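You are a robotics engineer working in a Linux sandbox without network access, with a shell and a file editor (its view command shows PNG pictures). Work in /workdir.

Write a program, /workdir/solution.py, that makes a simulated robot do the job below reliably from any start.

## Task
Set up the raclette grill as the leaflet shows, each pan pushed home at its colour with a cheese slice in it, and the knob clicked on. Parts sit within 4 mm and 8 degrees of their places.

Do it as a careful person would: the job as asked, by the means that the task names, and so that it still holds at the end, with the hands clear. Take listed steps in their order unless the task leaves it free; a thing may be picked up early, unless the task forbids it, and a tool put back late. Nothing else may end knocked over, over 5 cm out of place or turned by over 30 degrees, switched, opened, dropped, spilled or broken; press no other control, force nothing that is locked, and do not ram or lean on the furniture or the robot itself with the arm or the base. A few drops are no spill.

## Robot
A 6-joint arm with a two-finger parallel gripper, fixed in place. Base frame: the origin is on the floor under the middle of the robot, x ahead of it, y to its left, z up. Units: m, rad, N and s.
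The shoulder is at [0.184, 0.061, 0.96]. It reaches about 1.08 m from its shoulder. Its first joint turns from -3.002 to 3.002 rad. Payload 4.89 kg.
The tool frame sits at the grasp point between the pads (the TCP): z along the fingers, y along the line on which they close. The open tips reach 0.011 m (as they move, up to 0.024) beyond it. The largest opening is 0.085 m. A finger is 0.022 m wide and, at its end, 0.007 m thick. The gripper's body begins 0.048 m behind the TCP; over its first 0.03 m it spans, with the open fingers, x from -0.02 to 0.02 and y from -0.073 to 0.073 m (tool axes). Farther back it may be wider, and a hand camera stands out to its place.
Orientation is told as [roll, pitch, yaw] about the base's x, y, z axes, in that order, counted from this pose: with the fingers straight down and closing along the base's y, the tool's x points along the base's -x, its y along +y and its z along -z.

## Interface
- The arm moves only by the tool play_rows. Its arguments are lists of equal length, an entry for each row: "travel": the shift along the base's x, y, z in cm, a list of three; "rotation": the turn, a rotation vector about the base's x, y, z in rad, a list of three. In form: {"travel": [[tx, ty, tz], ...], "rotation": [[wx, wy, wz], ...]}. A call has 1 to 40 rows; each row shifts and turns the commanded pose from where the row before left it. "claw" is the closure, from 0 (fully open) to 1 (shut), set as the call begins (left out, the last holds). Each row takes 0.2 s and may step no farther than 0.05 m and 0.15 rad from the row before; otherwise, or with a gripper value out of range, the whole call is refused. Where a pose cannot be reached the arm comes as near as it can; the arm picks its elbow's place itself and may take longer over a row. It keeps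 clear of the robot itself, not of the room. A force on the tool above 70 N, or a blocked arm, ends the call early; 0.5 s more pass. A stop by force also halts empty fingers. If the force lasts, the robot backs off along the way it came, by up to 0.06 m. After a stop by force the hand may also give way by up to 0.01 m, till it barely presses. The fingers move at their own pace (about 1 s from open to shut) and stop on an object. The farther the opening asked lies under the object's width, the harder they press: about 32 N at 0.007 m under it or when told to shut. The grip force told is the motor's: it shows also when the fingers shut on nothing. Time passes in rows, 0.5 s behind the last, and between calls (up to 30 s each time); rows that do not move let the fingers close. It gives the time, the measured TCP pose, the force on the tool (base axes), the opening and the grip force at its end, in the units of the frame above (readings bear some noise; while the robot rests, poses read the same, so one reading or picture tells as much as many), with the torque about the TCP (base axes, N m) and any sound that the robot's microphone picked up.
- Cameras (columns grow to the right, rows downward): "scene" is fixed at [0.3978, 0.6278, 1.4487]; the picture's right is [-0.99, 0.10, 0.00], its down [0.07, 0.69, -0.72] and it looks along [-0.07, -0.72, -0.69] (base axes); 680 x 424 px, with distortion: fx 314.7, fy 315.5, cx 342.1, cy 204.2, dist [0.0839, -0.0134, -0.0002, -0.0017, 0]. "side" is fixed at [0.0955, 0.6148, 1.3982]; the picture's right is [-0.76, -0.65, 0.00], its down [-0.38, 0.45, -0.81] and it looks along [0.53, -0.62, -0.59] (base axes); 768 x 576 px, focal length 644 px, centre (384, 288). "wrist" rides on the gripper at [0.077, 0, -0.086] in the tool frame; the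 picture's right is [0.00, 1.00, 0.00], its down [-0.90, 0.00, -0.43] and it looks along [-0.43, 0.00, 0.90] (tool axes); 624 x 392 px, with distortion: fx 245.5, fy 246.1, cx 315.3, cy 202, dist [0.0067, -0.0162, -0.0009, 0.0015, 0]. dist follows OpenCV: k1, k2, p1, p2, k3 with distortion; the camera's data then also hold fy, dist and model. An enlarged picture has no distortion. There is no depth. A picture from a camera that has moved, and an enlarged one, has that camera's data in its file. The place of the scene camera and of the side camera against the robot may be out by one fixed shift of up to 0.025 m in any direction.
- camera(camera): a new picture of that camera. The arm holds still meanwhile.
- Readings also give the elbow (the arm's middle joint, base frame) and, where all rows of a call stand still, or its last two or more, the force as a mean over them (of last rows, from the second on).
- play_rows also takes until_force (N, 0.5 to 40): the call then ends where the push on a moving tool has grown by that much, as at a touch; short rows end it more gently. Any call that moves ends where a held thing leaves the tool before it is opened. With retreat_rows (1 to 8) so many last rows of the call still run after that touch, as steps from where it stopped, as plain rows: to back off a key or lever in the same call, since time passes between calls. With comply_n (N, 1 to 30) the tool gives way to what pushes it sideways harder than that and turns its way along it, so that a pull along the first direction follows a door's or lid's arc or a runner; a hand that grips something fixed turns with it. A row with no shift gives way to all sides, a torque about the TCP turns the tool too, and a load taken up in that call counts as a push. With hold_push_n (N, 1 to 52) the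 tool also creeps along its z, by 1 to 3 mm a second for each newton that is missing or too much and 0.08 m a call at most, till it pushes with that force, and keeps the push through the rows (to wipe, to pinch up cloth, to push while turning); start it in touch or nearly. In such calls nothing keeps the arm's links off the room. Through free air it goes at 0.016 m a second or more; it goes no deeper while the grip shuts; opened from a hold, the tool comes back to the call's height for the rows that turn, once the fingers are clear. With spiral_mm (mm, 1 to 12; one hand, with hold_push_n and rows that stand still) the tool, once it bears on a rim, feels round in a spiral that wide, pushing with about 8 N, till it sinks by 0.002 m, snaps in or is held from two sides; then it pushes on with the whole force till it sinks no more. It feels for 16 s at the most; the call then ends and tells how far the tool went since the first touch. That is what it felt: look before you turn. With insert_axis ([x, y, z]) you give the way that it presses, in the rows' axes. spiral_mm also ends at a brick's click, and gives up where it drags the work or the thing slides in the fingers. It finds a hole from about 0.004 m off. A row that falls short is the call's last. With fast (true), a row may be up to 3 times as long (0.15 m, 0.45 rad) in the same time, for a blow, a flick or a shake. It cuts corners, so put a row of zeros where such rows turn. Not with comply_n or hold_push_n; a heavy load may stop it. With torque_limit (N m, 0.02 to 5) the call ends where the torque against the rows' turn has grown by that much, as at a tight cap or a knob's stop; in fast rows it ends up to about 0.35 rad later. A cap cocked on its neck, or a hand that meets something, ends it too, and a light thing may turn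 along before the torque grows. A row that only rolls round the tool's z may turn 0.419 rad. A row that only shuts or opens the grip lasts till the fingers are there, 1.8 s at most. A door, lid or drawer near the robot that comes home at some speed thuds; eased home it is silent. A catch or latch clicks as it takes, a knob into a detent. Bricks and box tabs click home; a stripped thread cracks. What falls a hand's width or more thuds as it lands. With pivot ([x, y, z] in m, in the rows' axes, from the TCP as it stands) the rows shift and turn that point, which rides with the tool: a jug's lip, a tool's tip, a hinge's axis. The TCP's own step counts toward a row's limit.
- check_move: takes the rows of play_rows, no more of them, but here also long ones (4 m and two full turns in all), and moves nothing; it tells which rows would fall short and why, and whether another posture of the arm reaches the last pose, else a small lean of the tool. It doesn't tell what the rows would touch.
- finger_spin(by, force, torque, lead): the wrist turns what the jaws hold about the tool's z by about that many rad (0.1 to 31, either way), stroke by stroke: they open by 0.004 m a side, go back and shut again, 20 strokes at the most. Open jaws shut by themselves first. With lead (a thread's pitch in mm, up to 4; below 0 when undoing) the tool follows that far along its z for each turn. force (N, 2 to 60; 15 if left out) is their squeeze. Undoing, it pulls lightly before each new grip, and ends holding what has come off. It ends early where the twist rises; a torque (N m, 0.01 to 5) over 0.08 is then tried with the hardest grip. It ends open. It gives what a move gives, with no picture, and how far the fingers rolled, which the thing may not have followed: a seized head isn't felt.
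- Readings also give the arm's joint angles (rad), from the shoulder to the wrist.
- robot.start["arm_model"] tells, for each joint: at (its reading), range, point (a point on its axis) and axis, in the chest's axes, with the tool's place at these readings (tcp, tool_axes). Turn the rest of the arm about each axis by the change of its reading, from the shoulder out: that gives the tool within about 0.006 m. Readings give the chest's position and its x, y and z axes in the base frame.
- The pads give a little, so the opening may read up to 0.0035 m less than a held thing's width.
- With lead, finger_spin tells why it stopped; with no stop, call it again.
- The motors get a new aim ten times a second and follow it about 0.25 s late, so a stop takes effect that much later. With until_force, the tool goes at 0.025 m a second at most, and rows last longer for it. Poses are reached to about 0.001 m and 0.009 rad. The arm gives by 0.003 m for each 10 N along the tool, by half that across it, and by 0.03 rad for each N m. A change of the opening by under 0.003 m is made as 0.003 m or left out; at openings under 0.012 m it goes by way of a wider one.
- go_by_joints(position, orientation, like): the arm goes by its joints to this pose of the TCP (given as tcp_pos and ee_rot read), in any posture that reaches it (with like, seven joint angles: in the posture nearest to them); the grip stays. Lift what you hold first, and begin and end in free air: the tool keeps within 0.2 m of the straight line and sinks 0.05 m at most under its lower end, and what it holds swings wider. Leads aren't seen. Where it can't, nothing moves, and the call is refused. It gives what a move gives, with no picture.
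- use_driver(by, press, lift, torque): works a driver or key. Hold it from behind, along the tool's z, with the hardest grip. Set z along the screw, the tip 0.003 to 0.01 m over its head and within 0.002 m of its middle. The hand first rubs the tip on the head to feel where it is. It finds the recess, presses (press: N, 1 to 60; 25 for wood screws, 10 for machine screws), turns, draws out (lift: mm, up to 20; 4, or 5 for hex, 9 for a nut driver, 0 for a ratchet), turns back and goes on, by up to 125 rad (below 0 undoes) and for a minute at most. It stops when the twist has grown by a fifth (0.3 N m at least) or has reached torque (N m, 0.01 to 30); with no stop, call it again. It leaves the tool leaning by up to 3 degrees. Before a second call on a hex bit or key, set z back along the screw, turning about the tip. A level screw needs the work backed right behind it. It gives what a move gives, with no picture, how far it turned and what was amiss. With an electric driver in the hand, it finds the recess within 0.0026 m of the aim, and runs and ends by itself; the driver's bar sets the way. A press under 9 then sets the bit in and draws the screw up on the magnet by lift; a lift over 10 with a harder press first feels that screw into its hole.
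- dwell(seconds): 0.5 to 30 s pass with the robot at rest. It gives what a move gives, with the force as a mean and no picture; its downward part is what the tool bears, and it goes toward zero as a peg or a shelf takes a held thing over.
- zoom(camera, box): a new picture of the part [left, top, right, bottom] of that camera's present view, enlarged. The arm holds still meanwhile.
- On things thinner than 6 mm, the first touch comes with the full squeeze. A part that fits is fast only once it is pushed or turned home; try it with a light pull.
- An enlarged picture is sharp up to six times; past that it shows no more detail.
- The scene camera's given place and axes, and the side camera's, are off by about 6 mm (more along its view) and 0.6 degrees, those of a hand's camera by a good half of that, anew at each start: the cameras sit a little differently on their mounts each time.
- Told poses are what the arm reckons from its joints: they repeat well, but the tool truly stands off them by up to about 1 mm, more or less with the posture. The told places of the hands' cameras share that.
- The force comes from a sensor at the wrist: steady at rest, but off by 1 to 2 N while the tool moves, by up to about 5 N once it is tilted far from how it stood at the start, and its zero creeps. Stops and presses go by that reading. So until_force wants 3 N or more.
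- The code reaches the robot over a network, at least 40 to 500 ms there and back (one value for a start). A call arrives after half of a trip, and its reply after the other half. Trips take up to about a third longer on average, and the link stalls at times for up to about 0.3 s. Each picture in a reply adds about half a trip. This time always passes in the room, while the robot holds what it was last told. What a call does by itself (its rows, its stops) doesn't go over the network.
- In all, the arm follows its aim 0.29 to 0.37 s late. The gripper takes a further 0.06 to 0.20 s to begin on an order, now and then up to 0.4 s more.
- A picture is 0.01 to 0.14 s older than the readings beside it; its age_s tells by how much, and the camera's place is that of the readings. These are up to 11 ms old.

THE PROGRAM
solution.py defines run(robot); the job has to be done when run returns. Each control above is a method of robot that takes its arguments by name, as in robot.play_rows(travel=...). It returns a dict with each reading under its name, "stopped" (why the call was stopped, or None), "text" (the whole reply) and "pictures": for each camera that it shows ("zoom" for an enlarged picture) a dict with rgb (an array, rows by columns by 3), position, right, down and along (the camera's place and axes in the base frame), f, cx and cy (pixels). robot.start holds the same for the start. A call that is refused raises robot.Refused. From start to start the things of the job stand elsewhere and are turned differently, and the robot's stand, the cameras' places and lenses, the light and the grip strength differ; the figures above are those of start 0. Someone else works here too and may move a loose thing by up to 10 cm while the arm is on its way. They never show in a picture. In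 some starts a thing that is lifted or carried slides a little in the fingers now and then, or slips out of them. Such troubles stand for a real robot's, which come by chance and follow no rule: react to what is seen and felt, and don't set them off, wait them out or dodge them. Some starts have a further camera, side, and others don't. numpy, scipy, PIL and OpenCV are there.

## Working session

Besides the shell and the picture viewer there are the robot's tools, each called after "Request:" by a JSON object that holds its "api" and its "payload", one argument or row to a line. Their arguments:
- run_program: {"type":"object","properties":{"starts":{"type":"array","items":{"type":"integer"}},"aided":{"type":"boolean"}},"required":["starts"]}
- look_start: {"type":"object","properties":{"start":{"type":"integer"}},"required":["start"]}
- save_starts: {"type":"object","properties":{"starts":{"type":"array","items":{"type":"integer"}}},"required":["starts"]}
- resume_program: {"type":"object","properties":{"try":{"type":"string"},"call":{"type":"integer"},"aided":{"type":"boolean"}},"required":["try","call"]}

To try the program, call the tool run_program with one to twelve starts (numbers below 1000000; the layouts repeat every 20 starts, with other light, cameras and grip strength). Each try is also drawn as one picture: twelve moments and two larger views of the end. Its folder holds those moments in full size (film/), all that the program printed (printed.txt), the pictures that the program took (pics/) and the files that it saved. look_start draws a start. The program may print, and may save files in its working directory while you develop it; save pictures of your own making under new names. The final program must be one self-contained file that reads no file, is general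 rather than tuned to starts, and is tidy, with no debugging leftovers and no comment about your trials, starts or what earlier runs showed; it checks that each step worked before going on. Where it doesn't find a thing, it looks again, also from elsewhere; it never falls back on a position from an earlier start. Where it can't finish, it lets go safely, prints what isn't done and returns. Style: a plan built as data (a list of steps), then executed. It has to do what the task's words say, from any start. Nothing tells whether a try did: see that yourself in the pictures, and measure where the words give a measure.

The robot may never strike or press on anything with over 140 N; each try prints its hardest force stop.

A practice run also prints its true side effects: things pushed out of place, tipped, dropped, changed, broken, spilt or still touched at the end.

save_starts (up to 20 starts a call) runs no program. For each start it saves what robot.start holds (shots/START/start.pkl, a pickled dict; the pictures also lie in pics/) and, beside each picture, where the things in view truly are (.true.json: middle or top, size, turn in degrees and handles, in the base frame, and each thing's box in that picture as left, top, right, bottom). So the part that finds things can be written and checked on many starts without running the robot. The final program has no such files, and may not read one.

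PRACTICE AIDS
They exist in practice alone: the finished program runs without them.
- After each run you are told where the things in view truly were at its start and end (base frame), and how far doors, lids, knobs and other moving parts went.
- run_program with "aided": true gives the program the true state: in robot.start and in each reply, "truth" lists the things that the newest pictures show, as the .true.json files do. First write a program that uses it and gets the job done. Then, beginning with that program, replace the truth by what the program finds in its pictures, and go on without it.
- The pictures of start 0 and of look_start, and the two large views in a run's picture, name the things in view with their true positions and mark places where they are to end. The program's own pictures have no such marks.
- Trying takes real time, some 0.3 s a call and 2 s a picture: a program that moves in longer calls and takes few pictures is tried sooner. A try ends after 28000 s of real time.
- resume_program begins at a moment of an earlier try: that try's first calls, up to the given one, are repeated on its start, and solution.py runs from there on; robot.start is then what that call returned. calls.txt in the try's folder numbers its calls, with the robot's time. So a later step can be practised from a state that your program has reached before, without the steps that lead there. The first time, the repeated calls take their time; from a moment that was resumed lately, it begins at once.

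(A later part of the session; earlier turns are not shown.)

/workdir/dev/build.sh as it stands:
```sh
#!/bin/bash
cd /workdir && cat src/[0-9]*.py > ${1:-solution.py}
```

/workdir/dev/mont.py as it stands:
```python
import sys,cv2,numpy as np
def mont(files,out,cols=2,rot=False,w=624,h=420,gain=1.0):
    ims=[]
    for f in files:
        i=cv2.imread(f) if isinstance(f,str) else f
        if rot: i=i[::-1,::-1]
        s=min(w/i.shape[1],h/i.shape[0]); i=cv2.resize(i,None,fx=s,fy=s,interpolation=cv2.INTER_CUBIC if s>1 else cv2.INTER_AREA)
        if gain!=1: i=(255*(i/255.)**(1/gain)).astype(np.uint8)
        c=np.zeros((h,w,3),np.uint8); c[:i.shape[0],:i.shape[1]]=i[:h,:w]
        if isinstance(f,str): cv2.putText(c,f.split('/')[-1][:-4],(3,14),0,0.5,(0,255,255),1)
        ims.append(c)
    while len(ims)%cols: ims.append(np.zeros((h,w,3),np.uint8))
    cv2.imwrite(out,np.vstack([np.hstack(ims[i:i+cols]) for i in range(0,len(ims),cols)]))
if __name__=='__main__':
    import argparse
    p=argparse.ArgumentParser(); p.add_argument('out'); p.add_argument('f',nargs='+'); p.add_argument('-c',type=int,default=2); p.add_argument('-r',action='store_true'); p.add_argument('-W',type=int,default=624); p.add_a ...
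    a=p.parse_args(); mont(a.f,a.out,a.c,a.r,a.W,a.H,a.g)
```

```bash
cd /workdir; cat src/60_scene.py src/70_job.py
```

```text
# ---------------------------------------------------------------- the table and what lies on it

TABLE_HEIGHT = 740  # roughly; the grill's pose gives it exactly
SAG = 20            # how far a carried part may sink in the fingers


def grid(middle, radius, grain):
    steps = np.arange(-radius, radius, grain)
    return np.stack(np.meshgrid(steps, steps, [0.0]), axis=-1).reshape(-1, 3) + middle


def patch(middle, depth, width):
    return middle + np.array(list(itertools.product((-depth, depth), (-width, width), (0, 50))))


def apart(shape, a, b):
    """The farthest that a corner of the shape at one pose lies from those at the other."""
    corners = np.vstack([solid.points[::4] for solid in shape[:2]])
    every = np.vstack([solid.points for solid in shape[:2]])
    return norm(moved(a, corners)[:, None] - moved(b, every), axis=2).min(axis=1).max()


def distinct(shape, poses, gap, count):
    kept = []
    for pose in poses:
        if len(kept) < count and all(apart(shape, pose, other) > gap for other in kept):
            kept.append(pose)
    return kept


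def at_height(pose, height):
    return shift(z=height - pose[2, 3]) @ pose


def solids(things):
    return [solid.at(pose) for shape, pose in things for solid in shape if solid.colour != "line"]


class Scene:
    def __init__(self, arm):
        self.arm, self.grill, self.table = arm, Part("grill", GRILL_KIND), None
        self.parts, self.trays, self.holders = [], [], []

    def known(self):
        return [part for part in [self.grill, *self.parts] if part.known]

    def riders(self, base):
        return [part for part in self.known() if part.rides(base)]

    def screens(self, part):
        return [(other.kind.shape, other.pose) for other in self.known() if other is not part] + self.holders

    def obstacles(self, without=()):
        things = [(part.kind.shape, part.pose) for part in self.known() if part not in without]
        return solids(things + [(TRAY[1:] + TRAY_RIMS, tray) for tray in self.trays] + self.holders + [(ROOM, self.table)])

    def ground(self, points):
        """The points that are over the table, set on the table, a tray or the grill."""
        points = points.copy()
        points[:, 2] = self.table[2, 3]
        tops = [(tray, (160, 118), 6) for tray in self.trays] + [(self.grill.pose, (172, 56), 79)] * self.grill.known
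        for pose, half, height in tops:
            points[(abs(moved(inv(pose), points)[:, :2]) < half).all(axis=1), 2] += height
        return points[(abs(moved(inv(self.table), points)[:, :2]) < (650, 260)).all(axis=1)]

    # ---- getting about

    def route(self, target):
        """The lowest way to the target that is clear of everything and within reach."""
        start, load = self.arm.pose, self.riders(self.arm)
        carried = solids([(part.kind.shape, inv(start) @ part.pose) for part in load])
        body, obstacles = self.arm.body() + carried, self.obstacles(load)
        if not clear(body, [target], obstacles, 2) or abs(bearing(target)[3] - wrist_middle(target)) > 165:
            return None
        along = self.table[:3, 0]
        corner = shift(*along * (along @ (spot(start) - spot(target)))) @ target
        refusals = 0
        for height in min(start[2, 3], target[2, 3]) + np.arange(0, 330, 10 if load else 20):
            for between in [[], [at_height(corner, height)]][:1 + bool(load)]:
                way = [at_height(start, max(height, start[2, 3])), *between,
                       at_height(target, height if load else max(height, target[2, 3]))]
                steps = path(way, 15, 8)
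                if (clear(carried, [shift(z=-SAG) @ step for step in steps], obstacles, 11)
                        and clear(body, steps, obstacles, 9) and clear(body, path([way[-1], target], 15, 8), obstacles, 2)):
                    if self.arm.reaches(way + [target]):
                        return way + [target]
                    refusals += 1
                    if refusals > 5 or not self.arm.reaches([target]):
                        return None
        return None

    def travel(self, *targets):
        """Goes to the first of the targets that it can get to."""
        way = next(filter(None, map(self.route, targets)), None)
        if way is None:
            raise Trouble("there is no clear way")
        self.arm.move(*way, stride=25 if self.riders(self.arm) else 40)

    def look(self, points, distance, swing, pitch=-12):
        """Points the hand at the points, its camera swung aside from the robot's side, and takes a picture."""
        middle = (points.min(axis=0) + points.max(axis=0)) / 2
        yaw = np.degrees(np.arctan2(middle[1], middle[0]))
        self.travel(*[stance(*middle, yaw + swing * share, 0, lean) @ shift(z=-distance - more)
                      for more, share, lean in itertools.product((0, 60), (1, 0.5), (pitch, 0, 15, -35))])
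        return self.arm.view(points)

    def overview(self, x, y, yaw):
        """A picture of the whole table from above (x, y), and the points on the table that it is to show."""
        self.arm.move(at_height(self.arm.pose, max(self.arm.pose[2, 3], TABLE_HEIGHT + 300)),
                      stance(x, y, TABLE_HEIGHT + 400, yaw, 0, 12))
        points = grid((x, y, TABLE_HEIGHT if self.table is None else self.table[2, 3]), 600, GRILL_KIND.grain)
        points = points[abs(points[:, 0] - x) < 250]
        return self.arm.view(points), points

    # ---- finding things

    def survey(self):
        """Finds the grill, and calibrates the camera on it."""
        for vantage in ((560, 50, 0), (480, 200, 25), (480, -100, -25), (650, 50, 0)):
            view, points = self.overview(*vantage)
            for _, pose in self.candidates([view], self.grill, points, GRILL_KIND.rests)[:1]:
                self.grill.set(pose)
                self.table = shift(*spot(pose)) @ turn(z=-90)
                views = [self.look(self.grill.surround(15), 150, swing, 0) for swing in (0, 55, -55)]
                self.arm.mount, pose = calibrate(views, pose)
                self.grill.set(pose)
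                self.table = at_height(self.table, pose[2, 3])
                if self.refit(self.grill, views, STEADY):
                    self.grill.doubtful = self.grill.laid_out = False
                    return views
            self.grill.set(None)
            self.table, self.arm.mount = None, SAME
        raise Trouble("the grill is not to be seen")

    def take_stock(self):
        """Finds the trays at both sides of the grill, and on them the parts that still lie as laid out."""
        parts, sights = [part for part in self.parts if part.laid_out], []
        view, points = self.overview(*np.clip(spot(self.table)[:2], (500, -100), (650, 250)), 0)
        self.trays = []
        for side in (-1, 1):
            beside = points[side * moved(inv(self.table), points)[:, 0] > 250]
            found = [tray for _, tray in self.candidates([view], Part("tray", TRAY_KIND), beside, TRAY_KIND.rests)[:1]]
            self.trays += found
            middle = spot(found[0]) if found else moved(self.table, (side * 335, 0, 0))
            sights.append((middle, [self.look(patch(middle, 150, 110), 200, side * swing) for swing in (-35, 35)]))
        if len(self.trays) == 2 and parts == self.parts:  # the leaflet stands midway behind the trays
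            self.table[:2, 3] = np.mean(self.trays, axis=0)[:2, 3]
        self.holders = []
        for part in parts:
            part.set(None)
        for _, views in sights:
            self.blank_known(views)
        for part in parts:
            self.find_laid_out(part, sights)
        for kind in (SLICE_KIND, SCRAPER_KIND):  # like parts are used from the nearest on
            row = [part for part in parts if part.kind is kind]
            poses = sorted((part.pose for part in row if part.known), key=lambda pose: pose[0, 3])
            for part, pose in itertools.zip_longest(row, poses):
                part.set(pose)
        for part in parts:
            part.doubtful = not part.known

    def find_laid_out(self, part, sights):
        kind, found = part.kind, []
        for middle, views in sights:
            ground = self.ground(grid(middle, 165, kind.grain))
            found += [(support, pose, views) for support, pose in self.candidates(
                views, part, ground[abs(ground[:, 1] - middle[1]) < 125], kind.rests, kind.holder)]
        if found:
            _, pose, views = max(found, key=lambda item: item[0])
            part.set(pose)
            if kind.holder:  # holders stand square on their tray, whose turn is the easier to see
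                tray = min(self.trays, key=lambda tray: norm(spot(tray) - part.middle), default=pose)
                angle = (heading(tray) - heading(pose) + 45) % 90 - 45
                part.set(shift(*part.middle) @ turn(z=angle) @ shift(*-part.middle) @ pose)
                self.holders.append((kind.holder, part.pose))
                self.refit(part, views, NEARLY[:5] + (0.2,))
            for view in views:
                view.blank(kind.shape, part.pose)

    def blank_known(self, views):
        for view, part in itertools.product(views, self.known()):
            if not part.doubtful:
                view.blank(part.kind.shape, part.pose)

    def candidates(self, views, part, ground, rests, holder=()):
        """Where the pictures may show the part: (support, pose), the best first."""
        shape, grain = [*part.kind.shape, *holder], part.kind.grain
        rough = [pose for view in views for pose in distinct(shape, rough_poses(view, shape, rests, ground, grain), 5 * grain, 4)]
        fits = [fit(views, shape, pose, LEVEL, screens=self.screens(part), reaches=(2 * grain, 1.5 * grain) + REACHES)
                for pose in distinct(shape, rough, grain, 8)]
        return sorted([(support, pose) for pose, support in fits if support > 0.7 * part.kind.least_support],
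                      key=lambda item: -item[0])

    def refit(self, part, views, *spreads, frame=None, credit=0):
        """Corrects the part's pose if the pictures bear it out, and tells whether they do.

        The small correction is tried first; a larger one has to fit clearly better.
        """
        frame = shift(*part.middle) if frame is None else frame
        starts = [(spreads[0], np.zeros(6), FINE)]
        for spread in spreads:
            offsets = [side * step for step in np.diag(spread) if step.max() >= 3 for side in (1.5, -1.5)]
            starts += [(spread, offset, REACHES) for offset in [np.zeros(6), *offsets]]
        best, bar = None, part.kind.least_support
        for spread, offset, reaches in starts:
            if bar < 0.85:
                start = frame @ twist(offset) @ inv(frame) @ part.pose
                pose, support = fit(views, part.kind.shape, start, spread, frame, self.screens(part), reaches, credit)
                if support > bar:
                    best, bar = pose, support + 0.05
        if best is not None:
            part.set(best, part.base)
        return best is not None

    def study(self, part, *spreads):
        """Looks closely from two sides at where the part should be, and tells whether it is there."""
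        views = [self.look(part.surround(30), 110, swing) for swing in (-45, 45)]
        if part.base is not None and not self.refit(part.base, views, STEADY, credit=20):
            part.base.doubtful = True
        part.doubtful = not self.refit(part, views, *spreads)
        for rider in self.parts:
            if rider.base is part and rider.doubtful and not part.doubtful:
                rider.doubtful = not self.refit(rider, views, SEATED, credit=10)
        return not part.doubtful

    def search(self, part):
        """Looks for a lost part round its last place, and then all over the table."""
        kind = part.kind
        places = [moved(self.table, (x, y, 0)) for x in (-540, -335, -110, 110, 335, 540) for y in (-110, 60)]
        if part.known:
            last = np.r_[part.middle[:2], self.table[2, 3]]
            places = [last] + sorted(places, key=lambda place: norm(place - last))
        for middle in places * (part.searches < 2):
            part.set(None)
            with suppress(Trouble):
                views = [self.look(patch(middle, 130, 130), 180, swing) for swing in (-35, 35)]
                self.blank_known(views)
                ground = self.ground(grid(middle, 150, kind.grain))
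                for _, pose in self.candidates(views, part, ground, [*kind.rests, *kind.strays])[:2]:
                    part.set(pose)
                    if self.study(part, LEVEL, TILTED):
                        return
        part.set(None)
        part.searches += 1
        raise Trouble(f"the {part.name} is not to be seen")

    def locate(self, part):
        """Makes sure of where the part is."""
        if part.doubtful:
            self.arm.grip(85)
            spreads = (SEATED, TILTED) if part.base else (NEARLY, LEVEL, TILTED)
            if not (part.known and self.study(part, *spreads)) and part.laid_out:
                self.take_stock()
            if part.doubtful:
                part.laid_out = False
                self.search(part)

    def inspect(self):
        """Looks the grill over, and doubts each part on it that does not show where it was left."""
        self.arm.grip(85)
        views = [self.look(self.grill.surround(50), 180, swing, 0) for swing in (-45, 45)]
        self.grill.doubtful = not self.refit(self.grill, views, STEADY)
        for part in self.parts:
            if part.base is self.grill:
                _, support = fit(views, part.kind.shape, part.pose, STEADY, None, self.screens(part), FINE, credit=5)
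                part.doubtful |= support < part.kind.least_support


# ---------------------------------------------------------------- the job

TRIES = 6
HOVER = 70
PLAINEST_FIRST = ("pan", "pancake plate", "ribbed plate", "slice", "scraper", "knob")  # the order of finding
NUDGES = [shift(x, y) for x, y in ((0, 0), (0, 0), (2, 0), (-2, 0), (0, 2), (0, -2))]


@dataclass(eq=False)
class Step:
    """Bring the part to its seat on the base."""
    words: str
    part: Part
    base: Part
    seat: np.ndarray
    look_first: bool = False  # the base can't be seen once the part is in hand
    tries: int = 0
    placings: int = 0

    @property
    def goal(self):
        return self.base.pose @ self.seat

    @property
    def done(self):
        """Whether the part was seen at its seat. It is set again only once for a small error."""
        if self.part.doubtful or not (self.part.known and self.base.known):
            return False
        distance, angle = self.part.kind.tolerance if self.placings < 2 else np.maximum(self.part.kind.tolerance, ALLOWED)
        errors = [inv(self.goal) @ self.part.pose @ twin for twin in self.part.kind.twins]
        return any(norm(spot(error)) < distance and norm(turn_of(error)) < angle and slant(error[:3, 2]) < ALLOWED[1]
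                   for error in errors)


def lane_colours(views, grill):
    """The colours of the tabs before the lanes, from the slot end on."""
    def likeness(colour, x):
        tab = moved(grill, [(x + dx, y, z) for dx in (-12, 0, 12) for y, z in ((-56, 13), (-53, 20))])
        return sum(sample(view.map(colour), view.project(tab)).sum() for view in views)

    return max(itertools.permutations(PAN_COLOURS), key=lambda order: sum(map(likeness, order, LANES)))


def make_plan(grill, colours):
    """The leaflet's steps. The heating rods bar the way to a pan that is home, so each gets its slice first."""
    plan = []
    for colour, x in reversed(list(zip(colours, LANES))):
        part = Part(f"{colour} pan", pan_kind(colour))
        plan += [Step(f"lay a slice in the {part.name}", Part("cheese slice", SLICE_KIND), part, shift(0, BOWL, 4)),
                 Step(f"push the {part.name} home", part, grill, shift(x, -36, 20), look_first=True)]
    for name, shape, side in (("ribbed plate", RIBBED, -1), ("pancake plate", PANCAKE, 1)):
        plan += [Step(f"set the {name} on", Part(name, plate_kind(shape, side)), grill, shift(69 * side, 0, 74))]
    plan += [Step("click the knob on", Part("knob", KNOB_KIND), grill, shift(*SHAFT, 79))]
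    return plan + [Step(f"stand scraper {n} in its slot", Part("scraper", SCRAPER_KIND), grill, shift(*slot, 40) @ turn(z=90))
                   for n, slot in enumerate(SLOTS, 1)]


class Worker:
    def __init__(self, scene):
        self.scene, self.arm = scene, scene.arm
        self.part, self.grasp, self.origin = None, None, None  # what was gripped last, how, and where
        self.arm.still_holds = self.holds

    def choose(self, step):
        """The best way to grip the part that is clear and well in reach both where it lies and at its seat."""
        part, kind = step.part, step.part.kind
        here, there = self.scene.obstacles(), self.scene.obstacles([part, *self.scene.riders(part)])
        options = []
        for (rank, grasp), twin, ending in itertools.product(enumerate(kind.grasps), kind.twins, kind.endings):
            pick, put = part.pose @ twin @ grasp.tool, step.goal @ ending @ grasp.tool
            leans = [slant(-tool[:3, 2]) for tool in (pick, put)]
            twists = [abs(bearing(tool)[3] - wrist_middle(tool)) for tool in (pick, put)]
            if max(leans) < 52 and max(twists) < 160:
                swing = abs(bearing(pick)[3] - bearing(put)[3])
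                options.append((30 * rank + sum(leans) / 2 + 2 * ending[2, 3] + (swing + sum(twists)) / 20,
                                grasp, twin, ending, pick, put))
        for _, grasp, twin, ending, pick, put in sorted(options, key=lambda option: option[0]):
            entry = step.goal @ shift(*kind.entry) @ ending @ grasp.tool
            for spare in (16, 7):
                if clear(self.arm.body(grasp.width + spare), [shift(z=z) @ pick for z in (0, 15, 30, 50)], here, 0.2):
                    if clear(self.arm.body(grasp.width + 6), [put], there, 0.2) and self.arm.reaches(
                            [shift(5, 0, HOVER) @ pick, shift(-5) @ pick, shift(z=HOVER) @ pick,
                             shift(5, 0, 20) @ entry, shift(-5) @ entry, put]):
                        return grasp, twin, ending, spare
                    break
        raise Trouble(f"there is no way to grip the {part.name}")

    def fetch(self, step):
        """Takes the part up, and tells how it is to end."""
        arm, scene, part, kind = self.arm, self.scene, step.part, step.part.kind
        arm.grip(85)
        for _ in range(3):
            grasp, twin, ending, spare = self.choose(step)
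            expected, part.doubtful = part.pose, True
            scene.travel(*[shift(z=HOVER + more) @ part.pose @ twin @ grasp.tool for more in (0, 40)])
            if not scene.refit(part, [arm.view(part.surround(12))], NEARLY):
                raise Trouble(f"the {part.name} is not where it was")
            if apart(kind.shape, expected, part.pose) < 3:
                break
        part.set(part.pose @ twin, part.base)
        pick, unladen = part.pose @ grasp.tool, arm.burden
        arm.grip(grasp.width + spare)
        arm.move(shift(z=35) @ pick)
        if not self.ease([(shift(z=4) @ pick, Leg(SAME, 5)), (pick, Leg(SAME, 2, 4, 2.5))]):
            raise Trouble(f"the fingers met something beside the {part.name}")
        arm.grip(grasp.width - kind.squeeze)
        self.part, self.grasp, self.origin = part, grasp, part.pose
        if not self.gripping():
            raise Trouble(f"the fingers missed the {part.name}")
        off = inv(arm.pose) @ pick
        part.set(arm.pose @ shift(*spot(off) * (1, 0, 1)) @ turn(y=turn_of(off)[1]) @ inv(grasp.tool), arm)
        for rider in scene.riders(part):
            rider.doubtful = True
        self.lift(part, unladen)
        return ending

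    def lift(self, part, unladen):
        """Lifts the part a little, makes sure by its weight that nothing comes along, and takes it out."""
        arm, kind = self.arm, part.kind
        free = arm.move(shift(z=8) @ arm.pose, stride=3, guard=8)
        arm.rest()
        if not free or arm.burden - unladen > kind.weight + 1.5:
            raise Trouble(f"the {part.name} is stuck")
        part.laid_out = False
        out = shift(z=kind.lift - 8) @ part.pose
        if kind.draw and not clear(kind.shape, [out], solids([(GRILL, self.scene.grill.pose)]), 1):
            out = part.pose @ shift(y=-kind.draw)
        if not arm.move(out @ inv(part.local), stride=5, guard=8):
            raise Trouble(f"the {part.name} is caught")

    def ease(self, legs):
        """Goes along (tool pose, leg) pairs and tells whether it came to the end; if not, it backs out."""
        lack, trail = np.zeros(3), []
        for target, leg in legs:
            trail.append(self.arm.pose)
            if not self.arm.move(shift(*lack) @ target, stride=leg.stride, guard=leg.guard):
                short = spot(self.arm.pose) - spot(target) - lack
                if norm(short) > leg.slack:
                    self.arm.move(*reversed(trail), stride=5, guard=10)
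                    return False
                lack[2] += short[2]
        return True

    def gripping(self):
        return abs(self.arm.opening - self.grasp.width + 1) < 3

    def holds(self):
        """Whether the part is still in the fingers. Where the camera sees it there, its pose is corrected."""
        arm, part = self.arm, self.part
        if part is None or part.base is not arm:
            return False
        arm.rest()
        seen = self.gripping() and part.kind.shows and self.scene.refit(
            part, [arm.view(part.surround(12))], *SLID, frame=arm.pose @ shift(z=12), credit=10)
        return seen or self.gripping() and part.kind.squeeze > 10

    def put(self, step, ending):
        """Lines the part up by picture, eases it in and lets it go."""
        arm, scene, part, kind = self.arm, self.scene, step.part, step.part.kind

        def tool(offset):
            return step.goal @ offset @ ending @ inv(part.local)

        for nudge in NUDGES:
            scene.travel(tool(shift(*kind.entry)))
            if not self.holds():
                raise Trouble(f"the {part.name} is no longer in the fingers")
            if not scene.refit(step.base, [arm.view(patch(spot(step.goal), 80, 80))], STEADY, NEARLY, credit=20):
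                step.base.doubtful = True
                raise Trouble(f"the {step.base.name} is not where it was")
            entry = tool(nudge @ shift(*kind.entry))
            arm.move(entry, stride=10)
            if self.ease([(tool(nudge @ leg.end), leg) for leg in kind.way_in]):
                if not kind.clicks or arm.click():
                    step.placings += 1
                    part.set(step.goal, step.base)
                    return self.release()
                if not arm.move(entry, stride=5, guard=8):
                    raise Trouble(f"the {part.name} is caught")
        raise Trouble(f"the {part.name} does not go in")

    def release(self):
        self.arm.grip(self.arm.opening + 12)
        self.arm.move(shift(z=35) @ self.arm.pose, stride=10)

    def let_go(self):
        """After a mishap, sets what is still held back where it came from, or else straight down."""
        arm, part = self.arm, self.part
        if self.holds():
            rest = self.origin @ inv(part.local)
            try:
                if norm(spot(arm.pose) - spot(rest)) > part.kind.lift + 1:
                    self.scene.travel(shift(z=part.kind.lift) @ rest)
            except Trouble:
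                rest = shift(z=self.scene.table[2, 3] - part.surround(0)[:, 2].min()) @ arm.pose
            with suppress(Trouble):
                arm.move(rest, stride=2, guard=4)
        if part is not None and part.base is arm:
            near = norm(spot(part.pose) - spot(self.origin)) < 10
            part.set(None if part.laid_out else self.origin if near else part.pose)
        with suppress(Trouble):
            self.release()

    def attempt(self, step):
        """One try at a step: makes sure of where things are, moves the part if need be, and checks it."""
        scene, part = self.scene, step.part
        step.tries += 1
        step.base.doubtful |= step.look_first
        try:
            for thing in (scene.grill, step.base, part):
                scene.locate(thing)
            if not step.done:
                self.put(step, self.fetch(step))
                scene.locate(part)
        except Trouble as trouble:
            print(f"To {step.words}: {trouble}.")
            self.let_go()

    def carry_out(self, plan):
        while step := next((step for step in plan if not step.done and step.tries < TRIES), None):
            self.attempt(step)


def run(robot):
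    scene = Scene(Arm(robot))
    try:
        plan = make_plan(scene.grill, lane_colours(scene.survey(), scene.grill.pose))
        scene.parts = [step.part for name in PLAINEST_FIRST for step in plan if step.part.name.endswith(name)]
        scene.take_stock()
    except Trouble as trouble:
        print(f"Nothing is done: {trouble}.")
        return
    worker = Worker(scene)
    worker.carry_out(plan)
    with suppress(Trouble):
        scene.inspect()
    worker.carry_out(plan)
    with suppress(Trouble):
        scene.travel(*[stance(500, y, scene.table[2, 3] + 330, 0) for y in (0, -200)])
    for step in plan:
        if not step.done:
            print(f"Not done: {step.words}.")
```

```bash
cd /workdir; cat dev/hooks.py; cat dev/x_cal.py; cat dev/v.py; cat dev/l.sh; cat dev/devbuild.sh; ls; ls dev; ls tries 2>/dev/null | tail -30
```

```text
# ======== development hooks (not part of the final program)
import pickle as _pk, time as _tm, traceback as _tb, sys as _sys
np.set_printoptions(precision=1, suppress=True, linewidth=200)
_D = dict(n=0, truth=None, t=0, fits=[], sup=[], all={}, cap=1700, t0=None)
class _Cap(BaseException): pass
_read = Arm.read
def _r(self, reply):
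    if reply.get('truth'): _D['truth'] = reply['truth']
    _D['t'] = reply['time']; _D['F'] = reply['wrist_force']; _D['G'] = reply['gripper_force']; _D['text'] = reply['text']; s = _read(self, reply)
    for l in reply['text'].splitlines():
        if 'heard' in l or 'out of reach' in l: print(f"      ! {_D['t']:.0f}s", l[:150])
    if s and 'changed by as much' not in s: print(f"      ! {_D['t']:.0f}s stopped", s[:120], spot(self.pose))
    if _D['t'] > _D['cap']: raise _Cap()
    return s
Arm.read = _r
_view = Arm.view
def _v(self, points):
    v = _view(self, points)
    _D['n'] += 1; v.n = _D['n']; v.truth = _D['truth']
    _pk.dump(dict(rgb=cv2.imencode('.jpg', np.uint8(_D['rgb']), [1, 97, cv2.IMWRITE_JPEG_SAMPLING_FACTOR, 0x111111])[1], told=v.told, tool=v.tool, opening=v.opening, mount=v.mount, f=v.focal, c=v.centre, truth=v.truth), open(f'v{v.n:03d}.pk', 'wb'))
    return v
Arm.view = _v
_vi = View.__init__
def _vinit(self, picture, *a): _D['rgb'] = picture['rgb']; _vi(self, picture, *a)
View.__init__ = _vinit
def _nm(part): return {'cheese slice': 'slice'}.get(part.name, part.name.split()[0])
def _err(part, truth):
    c = part.middle + (0, 0, -2)*np.array(part.name == 'grill'); T = [t for t in (truth or []) if _nm(part) in t['name']]
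    if not T: return ''
    t = min(T, key=lambda t: norm(1000*np.array(t['centre'])-c)); q = part.pose
    return f"err {c-1000*np.array(t['centre'])} yaw {(heading(q)-t['yaw']+45)%90-45:.1f} tilt {slant(q[:3,2]):.1f}/{t['tilt']}"
_fit = fit
def fit(*a, **k):
    q, s = _fit(*a, **k); _D['sup'].append((s, q))
    if _sys._getframe(1).f_code.co_name == 'inspect': print(f'    inspect sup {s:.2f} at', spot(q).round())
    return q, s
def _pack(screens, c): return [([(x.colour, x.points, isinstance(x, Hollow)) for x in sh], p) for sh, p in screens if norm(spot(p)-c) < 250]
_refit = Scene.refit
def _rf(self, part, views, *spreads, **k):
    _D['sup'] = []; prior, c = part.pose, part.middle; ok = _refit(self, part, views, *spreads, **k); who = _sys._getframe(1).f_code.co_name
    F = views[-1].tool[:3, :3] if who == 'holds' else np.eye(3); S = [s for s, q in _D['sup']]
    used = [i for i, (s, q) in enumerate(_D['sup']) if np.allclose(q, part.pose, atol=1e-6)]
    if who != 'find_laid_out': print(f"    {'fit' if ok else 'FAIL'} {who} {_nm(part)} v{[v.n for v in views]} sup {S[0]:.2f}" + (f"->{S[used[0]]:.2f}#{used[0]}" if used and used[0] else f"(max {max(S):.2f})" if not ok else '') + f" d {(part.middle-c)@F} {turn_of(part.pose@inv(prior))@F} {_err(part, views[-1].truth)}")
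    _D['fits'].append(dict(who=who, name=_nm(part), v=[v.n for v in views], prior=prior, pose=part.pose if ok else max(_D['sup'], key=lambda x: x[0])[1], ok=ok, sup=max(S), spreads=spreads, frame=k.get('frame'), credit=k.get('credit', 0), screens=_pack(self.screens(part), c)))
    return ok
Scene.refit = _rf
_cand = Scene.candidates
def _cd(self, views, part, *a):
    _D['sup'] = []; r = _cand(self, views, part, *a); who = _sys._getframe(1).f_code.co_name
    if who == 'search':
        print(f"    candidates {part.name} v{[v.n for v in views]}", [(round(float(s), 2), spot(q).round().tolist(), round(slant(q[:3, 2]))) for s, q in sorted(_D['sup'], key=lambda x: -x[0])[:3]],
              'truth', [(t['centre'], t['yaw'], t['tilt']) for t in (views[0].truth or []) if _nm(part) in t['name']])
        for s, q in sorted(_D['sup'], key=lambda x: -x[0])[:1]: _D['fits'].append(dict(who=who, name=_nm(part), v=[v.n for v in views], prior=q, pose=q, ok=True, sup=s, spreads=[LEVEL], frame=None, credit=0, screens=_pack(self.screens(part), spot(q))))
    if who == 'find_laid_out': _D.setdefault('st', {}).setdefault(id(part), []).append(round(float(r[0][0]), 2) if r else 0)
    return r
Scene.candidates = _cd
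_move = Arm.move
def _m(self, *poses, **k):
    ok = _move(self, *poses, **k)
    if k.get('guard') and (not ok or k['stride'] <= 1 or k['guard'] > 10): print(f"    move {k['stride']}/{k['guard']}N {'free' if ok else 'TOUCH'} short {spot(self.pose)-spot(poses[-1])} F {_D['F']} op {self.opening:.1f} g {_D['G']}")
    return ok
Arm.move = _m
_click = Arm.click
def _cl(self):
    a = spot(self.pose).copy(); t = _D['t']; r = _click(self); print('    click', r, spot(self.pose)-a, f"{_D['t']-t:.1f}s F", _D['F'], ' | '.join(l for l in _D['text'].splitlines() if 'went' in l or 'felt' in l or 'spiral' in l)[:300]); return r
Arm.click = _cl
_lift = Worker.lift
def _l(self, part, unladen):
    rest = Arm.rest
    def r(s): rest(s); print(f'    weight {s.burden-unladen:.1f} op {s.opening:.1f} g {_D["G"]}')
    Arm.rest = r
    try: _lift(self, part, unladen)
    finally: Arm.rest = rest
Worker.lift = _l
_attempt = Worker.attempt
def _p(self, step):
    print(f"[{_D['t']:.0f}s] {step.words} try {step.tries+1}"); _attempt(self, step)
    if step.part.known and step.base.known:
        e = min([inv(step.goal) @ step.part.pose @ t for t in step.part.kind.twins], key=lambda e: norm(turn_of(e))); print('    DONE' if step.done else '    UNDONE', spot(e), turn_of(e))
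Worker.attempt = _p
_choose = Worker.choose
def _c(self, step):
    r = _choose(self, step); print('    choose', step.part.kind.grasps.index(r[0]), 'pick', bearing(step.part.pose@r[1]@r[0].tool).round(), 'put', bearing(step.goal@r[2]@r[0].tool).round(), r[3]); return r
Worker.choose = _c
_stock = Scene.take_stock
def _s(self):
    _D['st'] = {}; _D['all'] = {}; _stock(self)
    print(f"[{_D['t']:.0f}s] mount", spot(self.arm.mount), turn_of(self.arm.mount), 'grill', spot(self.grill.pose), round(heading(self.grill.pose), 1), 'trays', [(spot(t).round(), round(heading(t), 1)) for t in self.trays])
    for p in self.parts:
        e = _err(p, list(_D['all'].values())) if p.known else 'MISSING'
        if p.laid_out: print('  stock', p.name, _D['st'].get(id(p)), p.middle.round() if p.known else '', round(heading(p.pose)) if p.known else '', e)
Scene.take_stock = _s
_run = run
class _Spy:
    def __init__(s, r): s.__dict__['r'] = r
    def __getattr__(s, k): return getattr(s.r, k)
    def zoom(s, **k):
        o = s.r.zoom(**k); _D['truth'] = o.get('truth'); _D['all'].update({(t['name'], tuple(t['centre'])): t for t in _D['truth'] or []}); return o
def run(robot):
    try: _run(_Spy(robot))
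    except BaseException: print(_tb.format_exc())
    _pk.dump(_D['fits'], open('fits.pk', 'wb')); print('end', _D['t'], 'cpu', _tm.process_time(), '\n'*3000)

def _cal(views, grill):
    start, amounts = grill, np.zeros(12)
    stiffness = np.diag(1 / np.array([20, 20, 20, 0.01, 0.01, 5] + [3] * 3 + [0.5] * 3) ** 2)
    for reach in (10, 10, 8, 8, 6, 6) + REACHES:
        normal, pull = stiffness.copy(), -stiffness @ amounts
        for view in views:
            edges = find_edges(view, [s for s in GRILL if s.colour != 'line' or reach < 2], grill, reach, [view.hand])
            rows = np.c_[levers(edges, grill), -levers(edges, view.camera)]
            weighted = rows.T * edges.weights(reach) * INDEPENDENT
            normal, pull = normal + weighted @ rows, pull + weighted @ edges.gap
        amounts = amounts + np.linalg.solve(normal, pull)
        grill = start @ twist(amounts[:6])
        for view in views: view.mount = twist(amounts[6:])
    return views[0].mount, grill
def _run(robot):
    sc = Scene(Arm(robot)); arm = sc.arm
    view, points = sc.overview(560, 50, 0)
    pose = sc.candidates([view], sc.grill, points, GRILL_KIND.rests)[0][1]
    sc.grill.set(pose); sc.table = shift(*spot(pose)) @ turn(z=-90); _pk.dump(pose, open('rough.pk', 'wb'))
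    V = [sc.look(sc.grill.surround(15), 220, swing, 0) for swing in (0, 60, -60)]
    for x, views in ((-155, ((-70, -20), (0, 15), (70, -20))), (155, ((70, -20), (0, 15), (-70, -20)))):
        V += [sc.look(patch(moved(pose, (x, 0, 40)), 70, 45), 130, *a) for a in views]
    arm.mount, pose = _cal(V, pose); sc.grill.set(pose); sc.table = at_height(sc.table, pose[2, 3])
    sc.refit(sc.grill, V, STEADY); sc.grill.doubtful = sc.grill.laid_out = False
    plan = make_plan(sc.grill, lane_colours(V, pose)); print([s.words for s in plan[1:8:2]])
    sc.parts = [step.part for name in PLAINEST_FIRST for step in plan if step.part.name.endswith(name)]
    sc.take_stock()
    for part in (sc.parts[1], sc.parts[7], sc.parts[11], sc.parts[14]):
        if part.known:
            with suppress(Trouble): sc.study(part, NEARLY, LEVEL)
    if abs(spot(pose)[0] - 597) < 4:
        arm.move(at_height(arm.pose, 1050), stance(450, 50, 1000, 0))
        for y in (-150, -70, 0, 70, 140, 220, 300):
            o = []
            for lean in (0, 14, 25, 35, 45):
                xs = [x for x in range(120, 361, 15) if arm.reaches([stance(400, y, 850, 0, 0, lean), stance(x, y, 790, 0, 0, lean)])]; o.append(min(xs, default=None))
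            print('reach y', y, o)
        for x, y, lean in ((230, -60, 14), (230, 70, 14), (230, 70, 35), (200, 0, 25)):
            steps = [arm.pose] + path([arm.pose, stance(400, y, 850, 0, 0, lean), stance(x, y, 790, 0, 0, lean)], 200, 45); print(x, y, lean, robot.check_move(**rows(steps))['text'][:600])
from t import *
@lru_cache
def gains_of(d): return white_balance(cv2.imdecode(pickle.load(open(f'{d}/v001.pk','rb'))['rgb'],1))
def loadpk(d,n):
    o=pickle.load(open(f'{d}/v{n:03d}.pk','rb')); rgb=cv2.imdecode(o['rgb'],1); T=o['told']
    pic=dict(rgb=rgb,position=spot(T)/1000,right=T[:3,0],down=T[:3,1],along=T[:3,2],f=o['f'],cx=o['c'][0],cy=o['c'][1])
    v=View(pic,o['tool'],o['opening'],o['mount'],gains_of(d)); v.raw=rgb; v.truth=o['truth']; v.n=n; return v
SH=dict(grill=GRILL,ribbed=RIBBED,pancake=PANCAKE,slice=SLICE,knob=KNOB,scraper=SCRAPER,tray=TRAY,**{c:pan(c) for c in PAN_COLOURS})
def fits(d): return pickle.load(open(d+'/fits.pk','rb'))
def scr(f): return [([(Hollow if h and h[0] else Solid)(c,p) for c,p,*h in sh],P) for sh,P in f['screens']]
def rundir(a): return f'/workdir/runs/{a}'
if __name__=='__main__':
    d=rundir(sys.argv[1]); F=fits(d); ims=[]
    for a in sys.argv[2:]:
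        n=int(a); v=loadpk(d,n); im=draw(v,[],1); txt=a
        for f in F:
            if n in f['v']:
                e=find_edges(v,SH[f['name']],f['pose'],1,[v.hand,*scr(f)]); txt+=f" {f['name']} {f['sup']:.2f}"
                for p,s in zip(v.project(e.points),e.support()): cv2.circle(im,tuple(np.int32(p*16)),24,(0,int(255*s),int(255*(1-s))),-1,cv2.LINE_AA,4)
        cv2.putText(im,txt,(4,16),0,0.55,(255,0,255),2); ims.append(im)
    mont(ims,'/workdir/v/a.png',min(3,len(ims)),w=520,h=325)
#!/bin/bash
# brief log: only troubles
for d in /workdir/runs/$1*; do echo "== $(basename $d)"; grep -v '^$' $d/printed.txt | grep -E "^To |^Not|try [2-9]|FAIL|MISSING|UNDONE|Error|^end|heard.*thud|stopped" | cut -c1-${2:-150} | head -${3:-14}; done
#!/bin/bash
cd /workdir && cat src/[0-9]*.py dev/hooks.py "$@" > solution.py && python -c "import solution"
dev
pics
runs
shots
solution.py
src
start0
tools_view.py
v
ba.py
base.py
bs.py
build.sh
col.py
colours.dat
devbuild.sh
dims.dat
dims.py
dims_state.dat
geo.py
hooks.py
l.sh
lab.py
labels.py
m1.py
m2.py
m3.py
mont.py
off.py
palette.py
rect.py
rough.py
rough_lib.py
summ.py
t.py
train.py
v.py
x.py
x2.py
x3.py
x_cal.py
```

```bash
cd /workdir; cat dev/bs.py; cat dev/t.py
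```

```text
"""stock benchmark"""
from v import *
from multiprocessing import Pool
import time
def one(r):
    d=rundir(r); o=11 if r[:3]!='018' else 5; V=[loadpk(d,n) for n in range(o,o+5)]; T={}
    for v in V: T.update({(t['name'],tuple(t['centre'])):t for t in v.truth})
    class A: pass
    sc=Scene(A()); G=[f for f in fits(d) if f['name']=='grill'][0]['pose']; sc.grill.set(G); sc.grill.doubtful=False; sc.table=shift(*spot(G))@turn(z=-90)
    it=iter(V[1:]); sc.look=lambda *a: next(it)
    def ov(x,y,yaw):
        p=grid((x,y,G[2,3]),600,8); return V[0],p[abs(p[:,0]-x)<250]
    sc.overview=ov; plan=make_plan(sc.grill,PAN_COLOURS); sc.parts=[s.part for name in PLAINEST_FIRST for s in plan if s.part.name.endswith(name)]
    L={}; c0=sc.candidates
    def cand(views,part,*a):
        x=c0(views,part,*a); L.setdefault(id(part),[]).extend(x); return x
    sc.candidates=cand; t0=time.process_time(); sc.take_stock(); out=[]; bad=[]; worst=0
    for p in sc.parts:
        nm={'cheese slice':'slice'}.get(p.name,p.name.split()[0]); tr=[true_pose(t) for t in T.values() if nm in t['name']]
        C=sorted(L[id(p)],key=lambda x:-x[0]); ok=[min(apart(p.kind.shape,q,t[2]) for t in tr)<9 for s,q in C]
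        pos=max([s for (s,q),k in zip(C,ok) if k],default=0); neg=max([s for (s,q),k in zip(C,ok) if not k],default=0)
        out.append(f"{pos*100:2.0f}"+(f"/{neg*100:2.0f}" if neg else '   '))
        e=min(apart(p.kind.shape,p.pose,t[2]) for t in tr) if p.known else 999
        if e>3.5: bad.append(f'{nm} {e:.0f}')
    return f"{r[-7:]} "+' '.join(out)+f" t{len(sc.trays)} {time.process_time()-t0:.0f}s "+', '.join(bad)
if __name__=='__main__':
    R=sys.argv[1:] or sorted(x.split('/')[-1] for x in glob.glob('/workdir/runs/019*'))+['018_start4','018_start7','018_start8','018_start9','018_start11']
    with Pool(2) as P:
        for l in P.imap(one,R): print(l)
import sys,pickle,glob,importlib.util,subprocess,numpy as np,cv2
import os; subprocess.run(['/workdir/dev/build.sh',f'/tmp/sol_{os.getpid()}.tmp']); os.replace(f'/tmp/sol_{os.getpid()}.tmp','/tmp/sol_dev.py'); sys.dont_write_bytecode=True; cv2.setNumThreads(1)
sys.path.insert(0,'/tmp'); sys.path.insert(0,'/workdir/dev')
import sol_dev as S
from sol_dev import *
from mont import mont
np.set_printoptions(precision=2,suppress=True,linewidth=200)
def loadv(f,mount=None):
    d=pickle.load(open(f,'rb')); T=shift(*1000*np.array(d['tcp'])); T[:3,:3]=d['R']; pic=d['pic']
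    if 'dist' in pic and np.any(pic['dist']):
        K=np.array([[pic['f'],0,pic['cx']],[0,pic['fy'],pic['cy']],[0,0,1]]); K2=K.copy(); K2[1,1]=pic['f']
        pic=dict(pic,rgb=cv2.undistort(pic['rgb'],K,np.array(pic['dist']),None,K2))
    v=View(pic,T,d.get('opening',0.085)*1000,np.eye(4) if mount is None else mount); v.raw=pic['rgb']; v.name=f; v.truth=d.get('truth'); return v
def draw(v,items,scale=2,g=1.2):
    im=cv2.resize((255*(v.raw[:,:,::-1]/255.)**(1/g)).astype(np.uint8),None,fx=scale,fy=scale,interpolation=cv2.INTER_CUBIC)
    for shape,T,*c in items:
        for s in shape:
            P=moved(T,s.points)
            if moved(inv(v.camera),P)[:,2].min()<5: continue
            h=cv2.convexHull(np.float32((v.project(P)+0.5)*scale-0.5))
            cv2.polylines(im,[np.int32(h*16)],True,c[0] if c else ((0,255,0) if s.colour else (255,0,255)),1,cv2.LINE_AA,4)
    return im
def true_pose(t):
    n=t['name']; c=1000*np.array(t['centre']); T=shift(*c)@turn(z=t['yaw'])
    if 'slice' in n: return 'slice',SLICE,T@turn(x=t['tilt'])@shift(z=-4)
    T=T@shift(z=-500*t['size'][2])
    if 'grill' in n: return 'grill',GRILL,T
    if 'plate' in n: k=n.split()[0]; return k,RIBBED if k=='ribbed' else PANCAKE,T
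    if 'pan' in n: return n.split()[0],pan(n.split()[0]),T
    if 'knob' in n: return 'knob',KNOB,T
    return 'scraper',SCRAPER,T
def corr2T(c): return shift(*1000*c[:3])@turn(*np.degrees(c[3:]))

def show_edges(v,shape,pose,screens=(),reach=1,scale=1,im=None):
    if im is None: im=draw(v,[],scale)
    e=find_edges(v,shape,pose,reach,list(screens)); sup=e.support()
    for p,q,s in zip(v.project(e.points),v.project(e.points+e.outward*e.gap[:,None]),sup):
        cv2.circle(im,tuple(np.int32(((p+.5)*scale-.5)*16)),16,(0,int(255*s),int(255*(1-s))),-1,cv2.LINE_AA,4)
    return im
```

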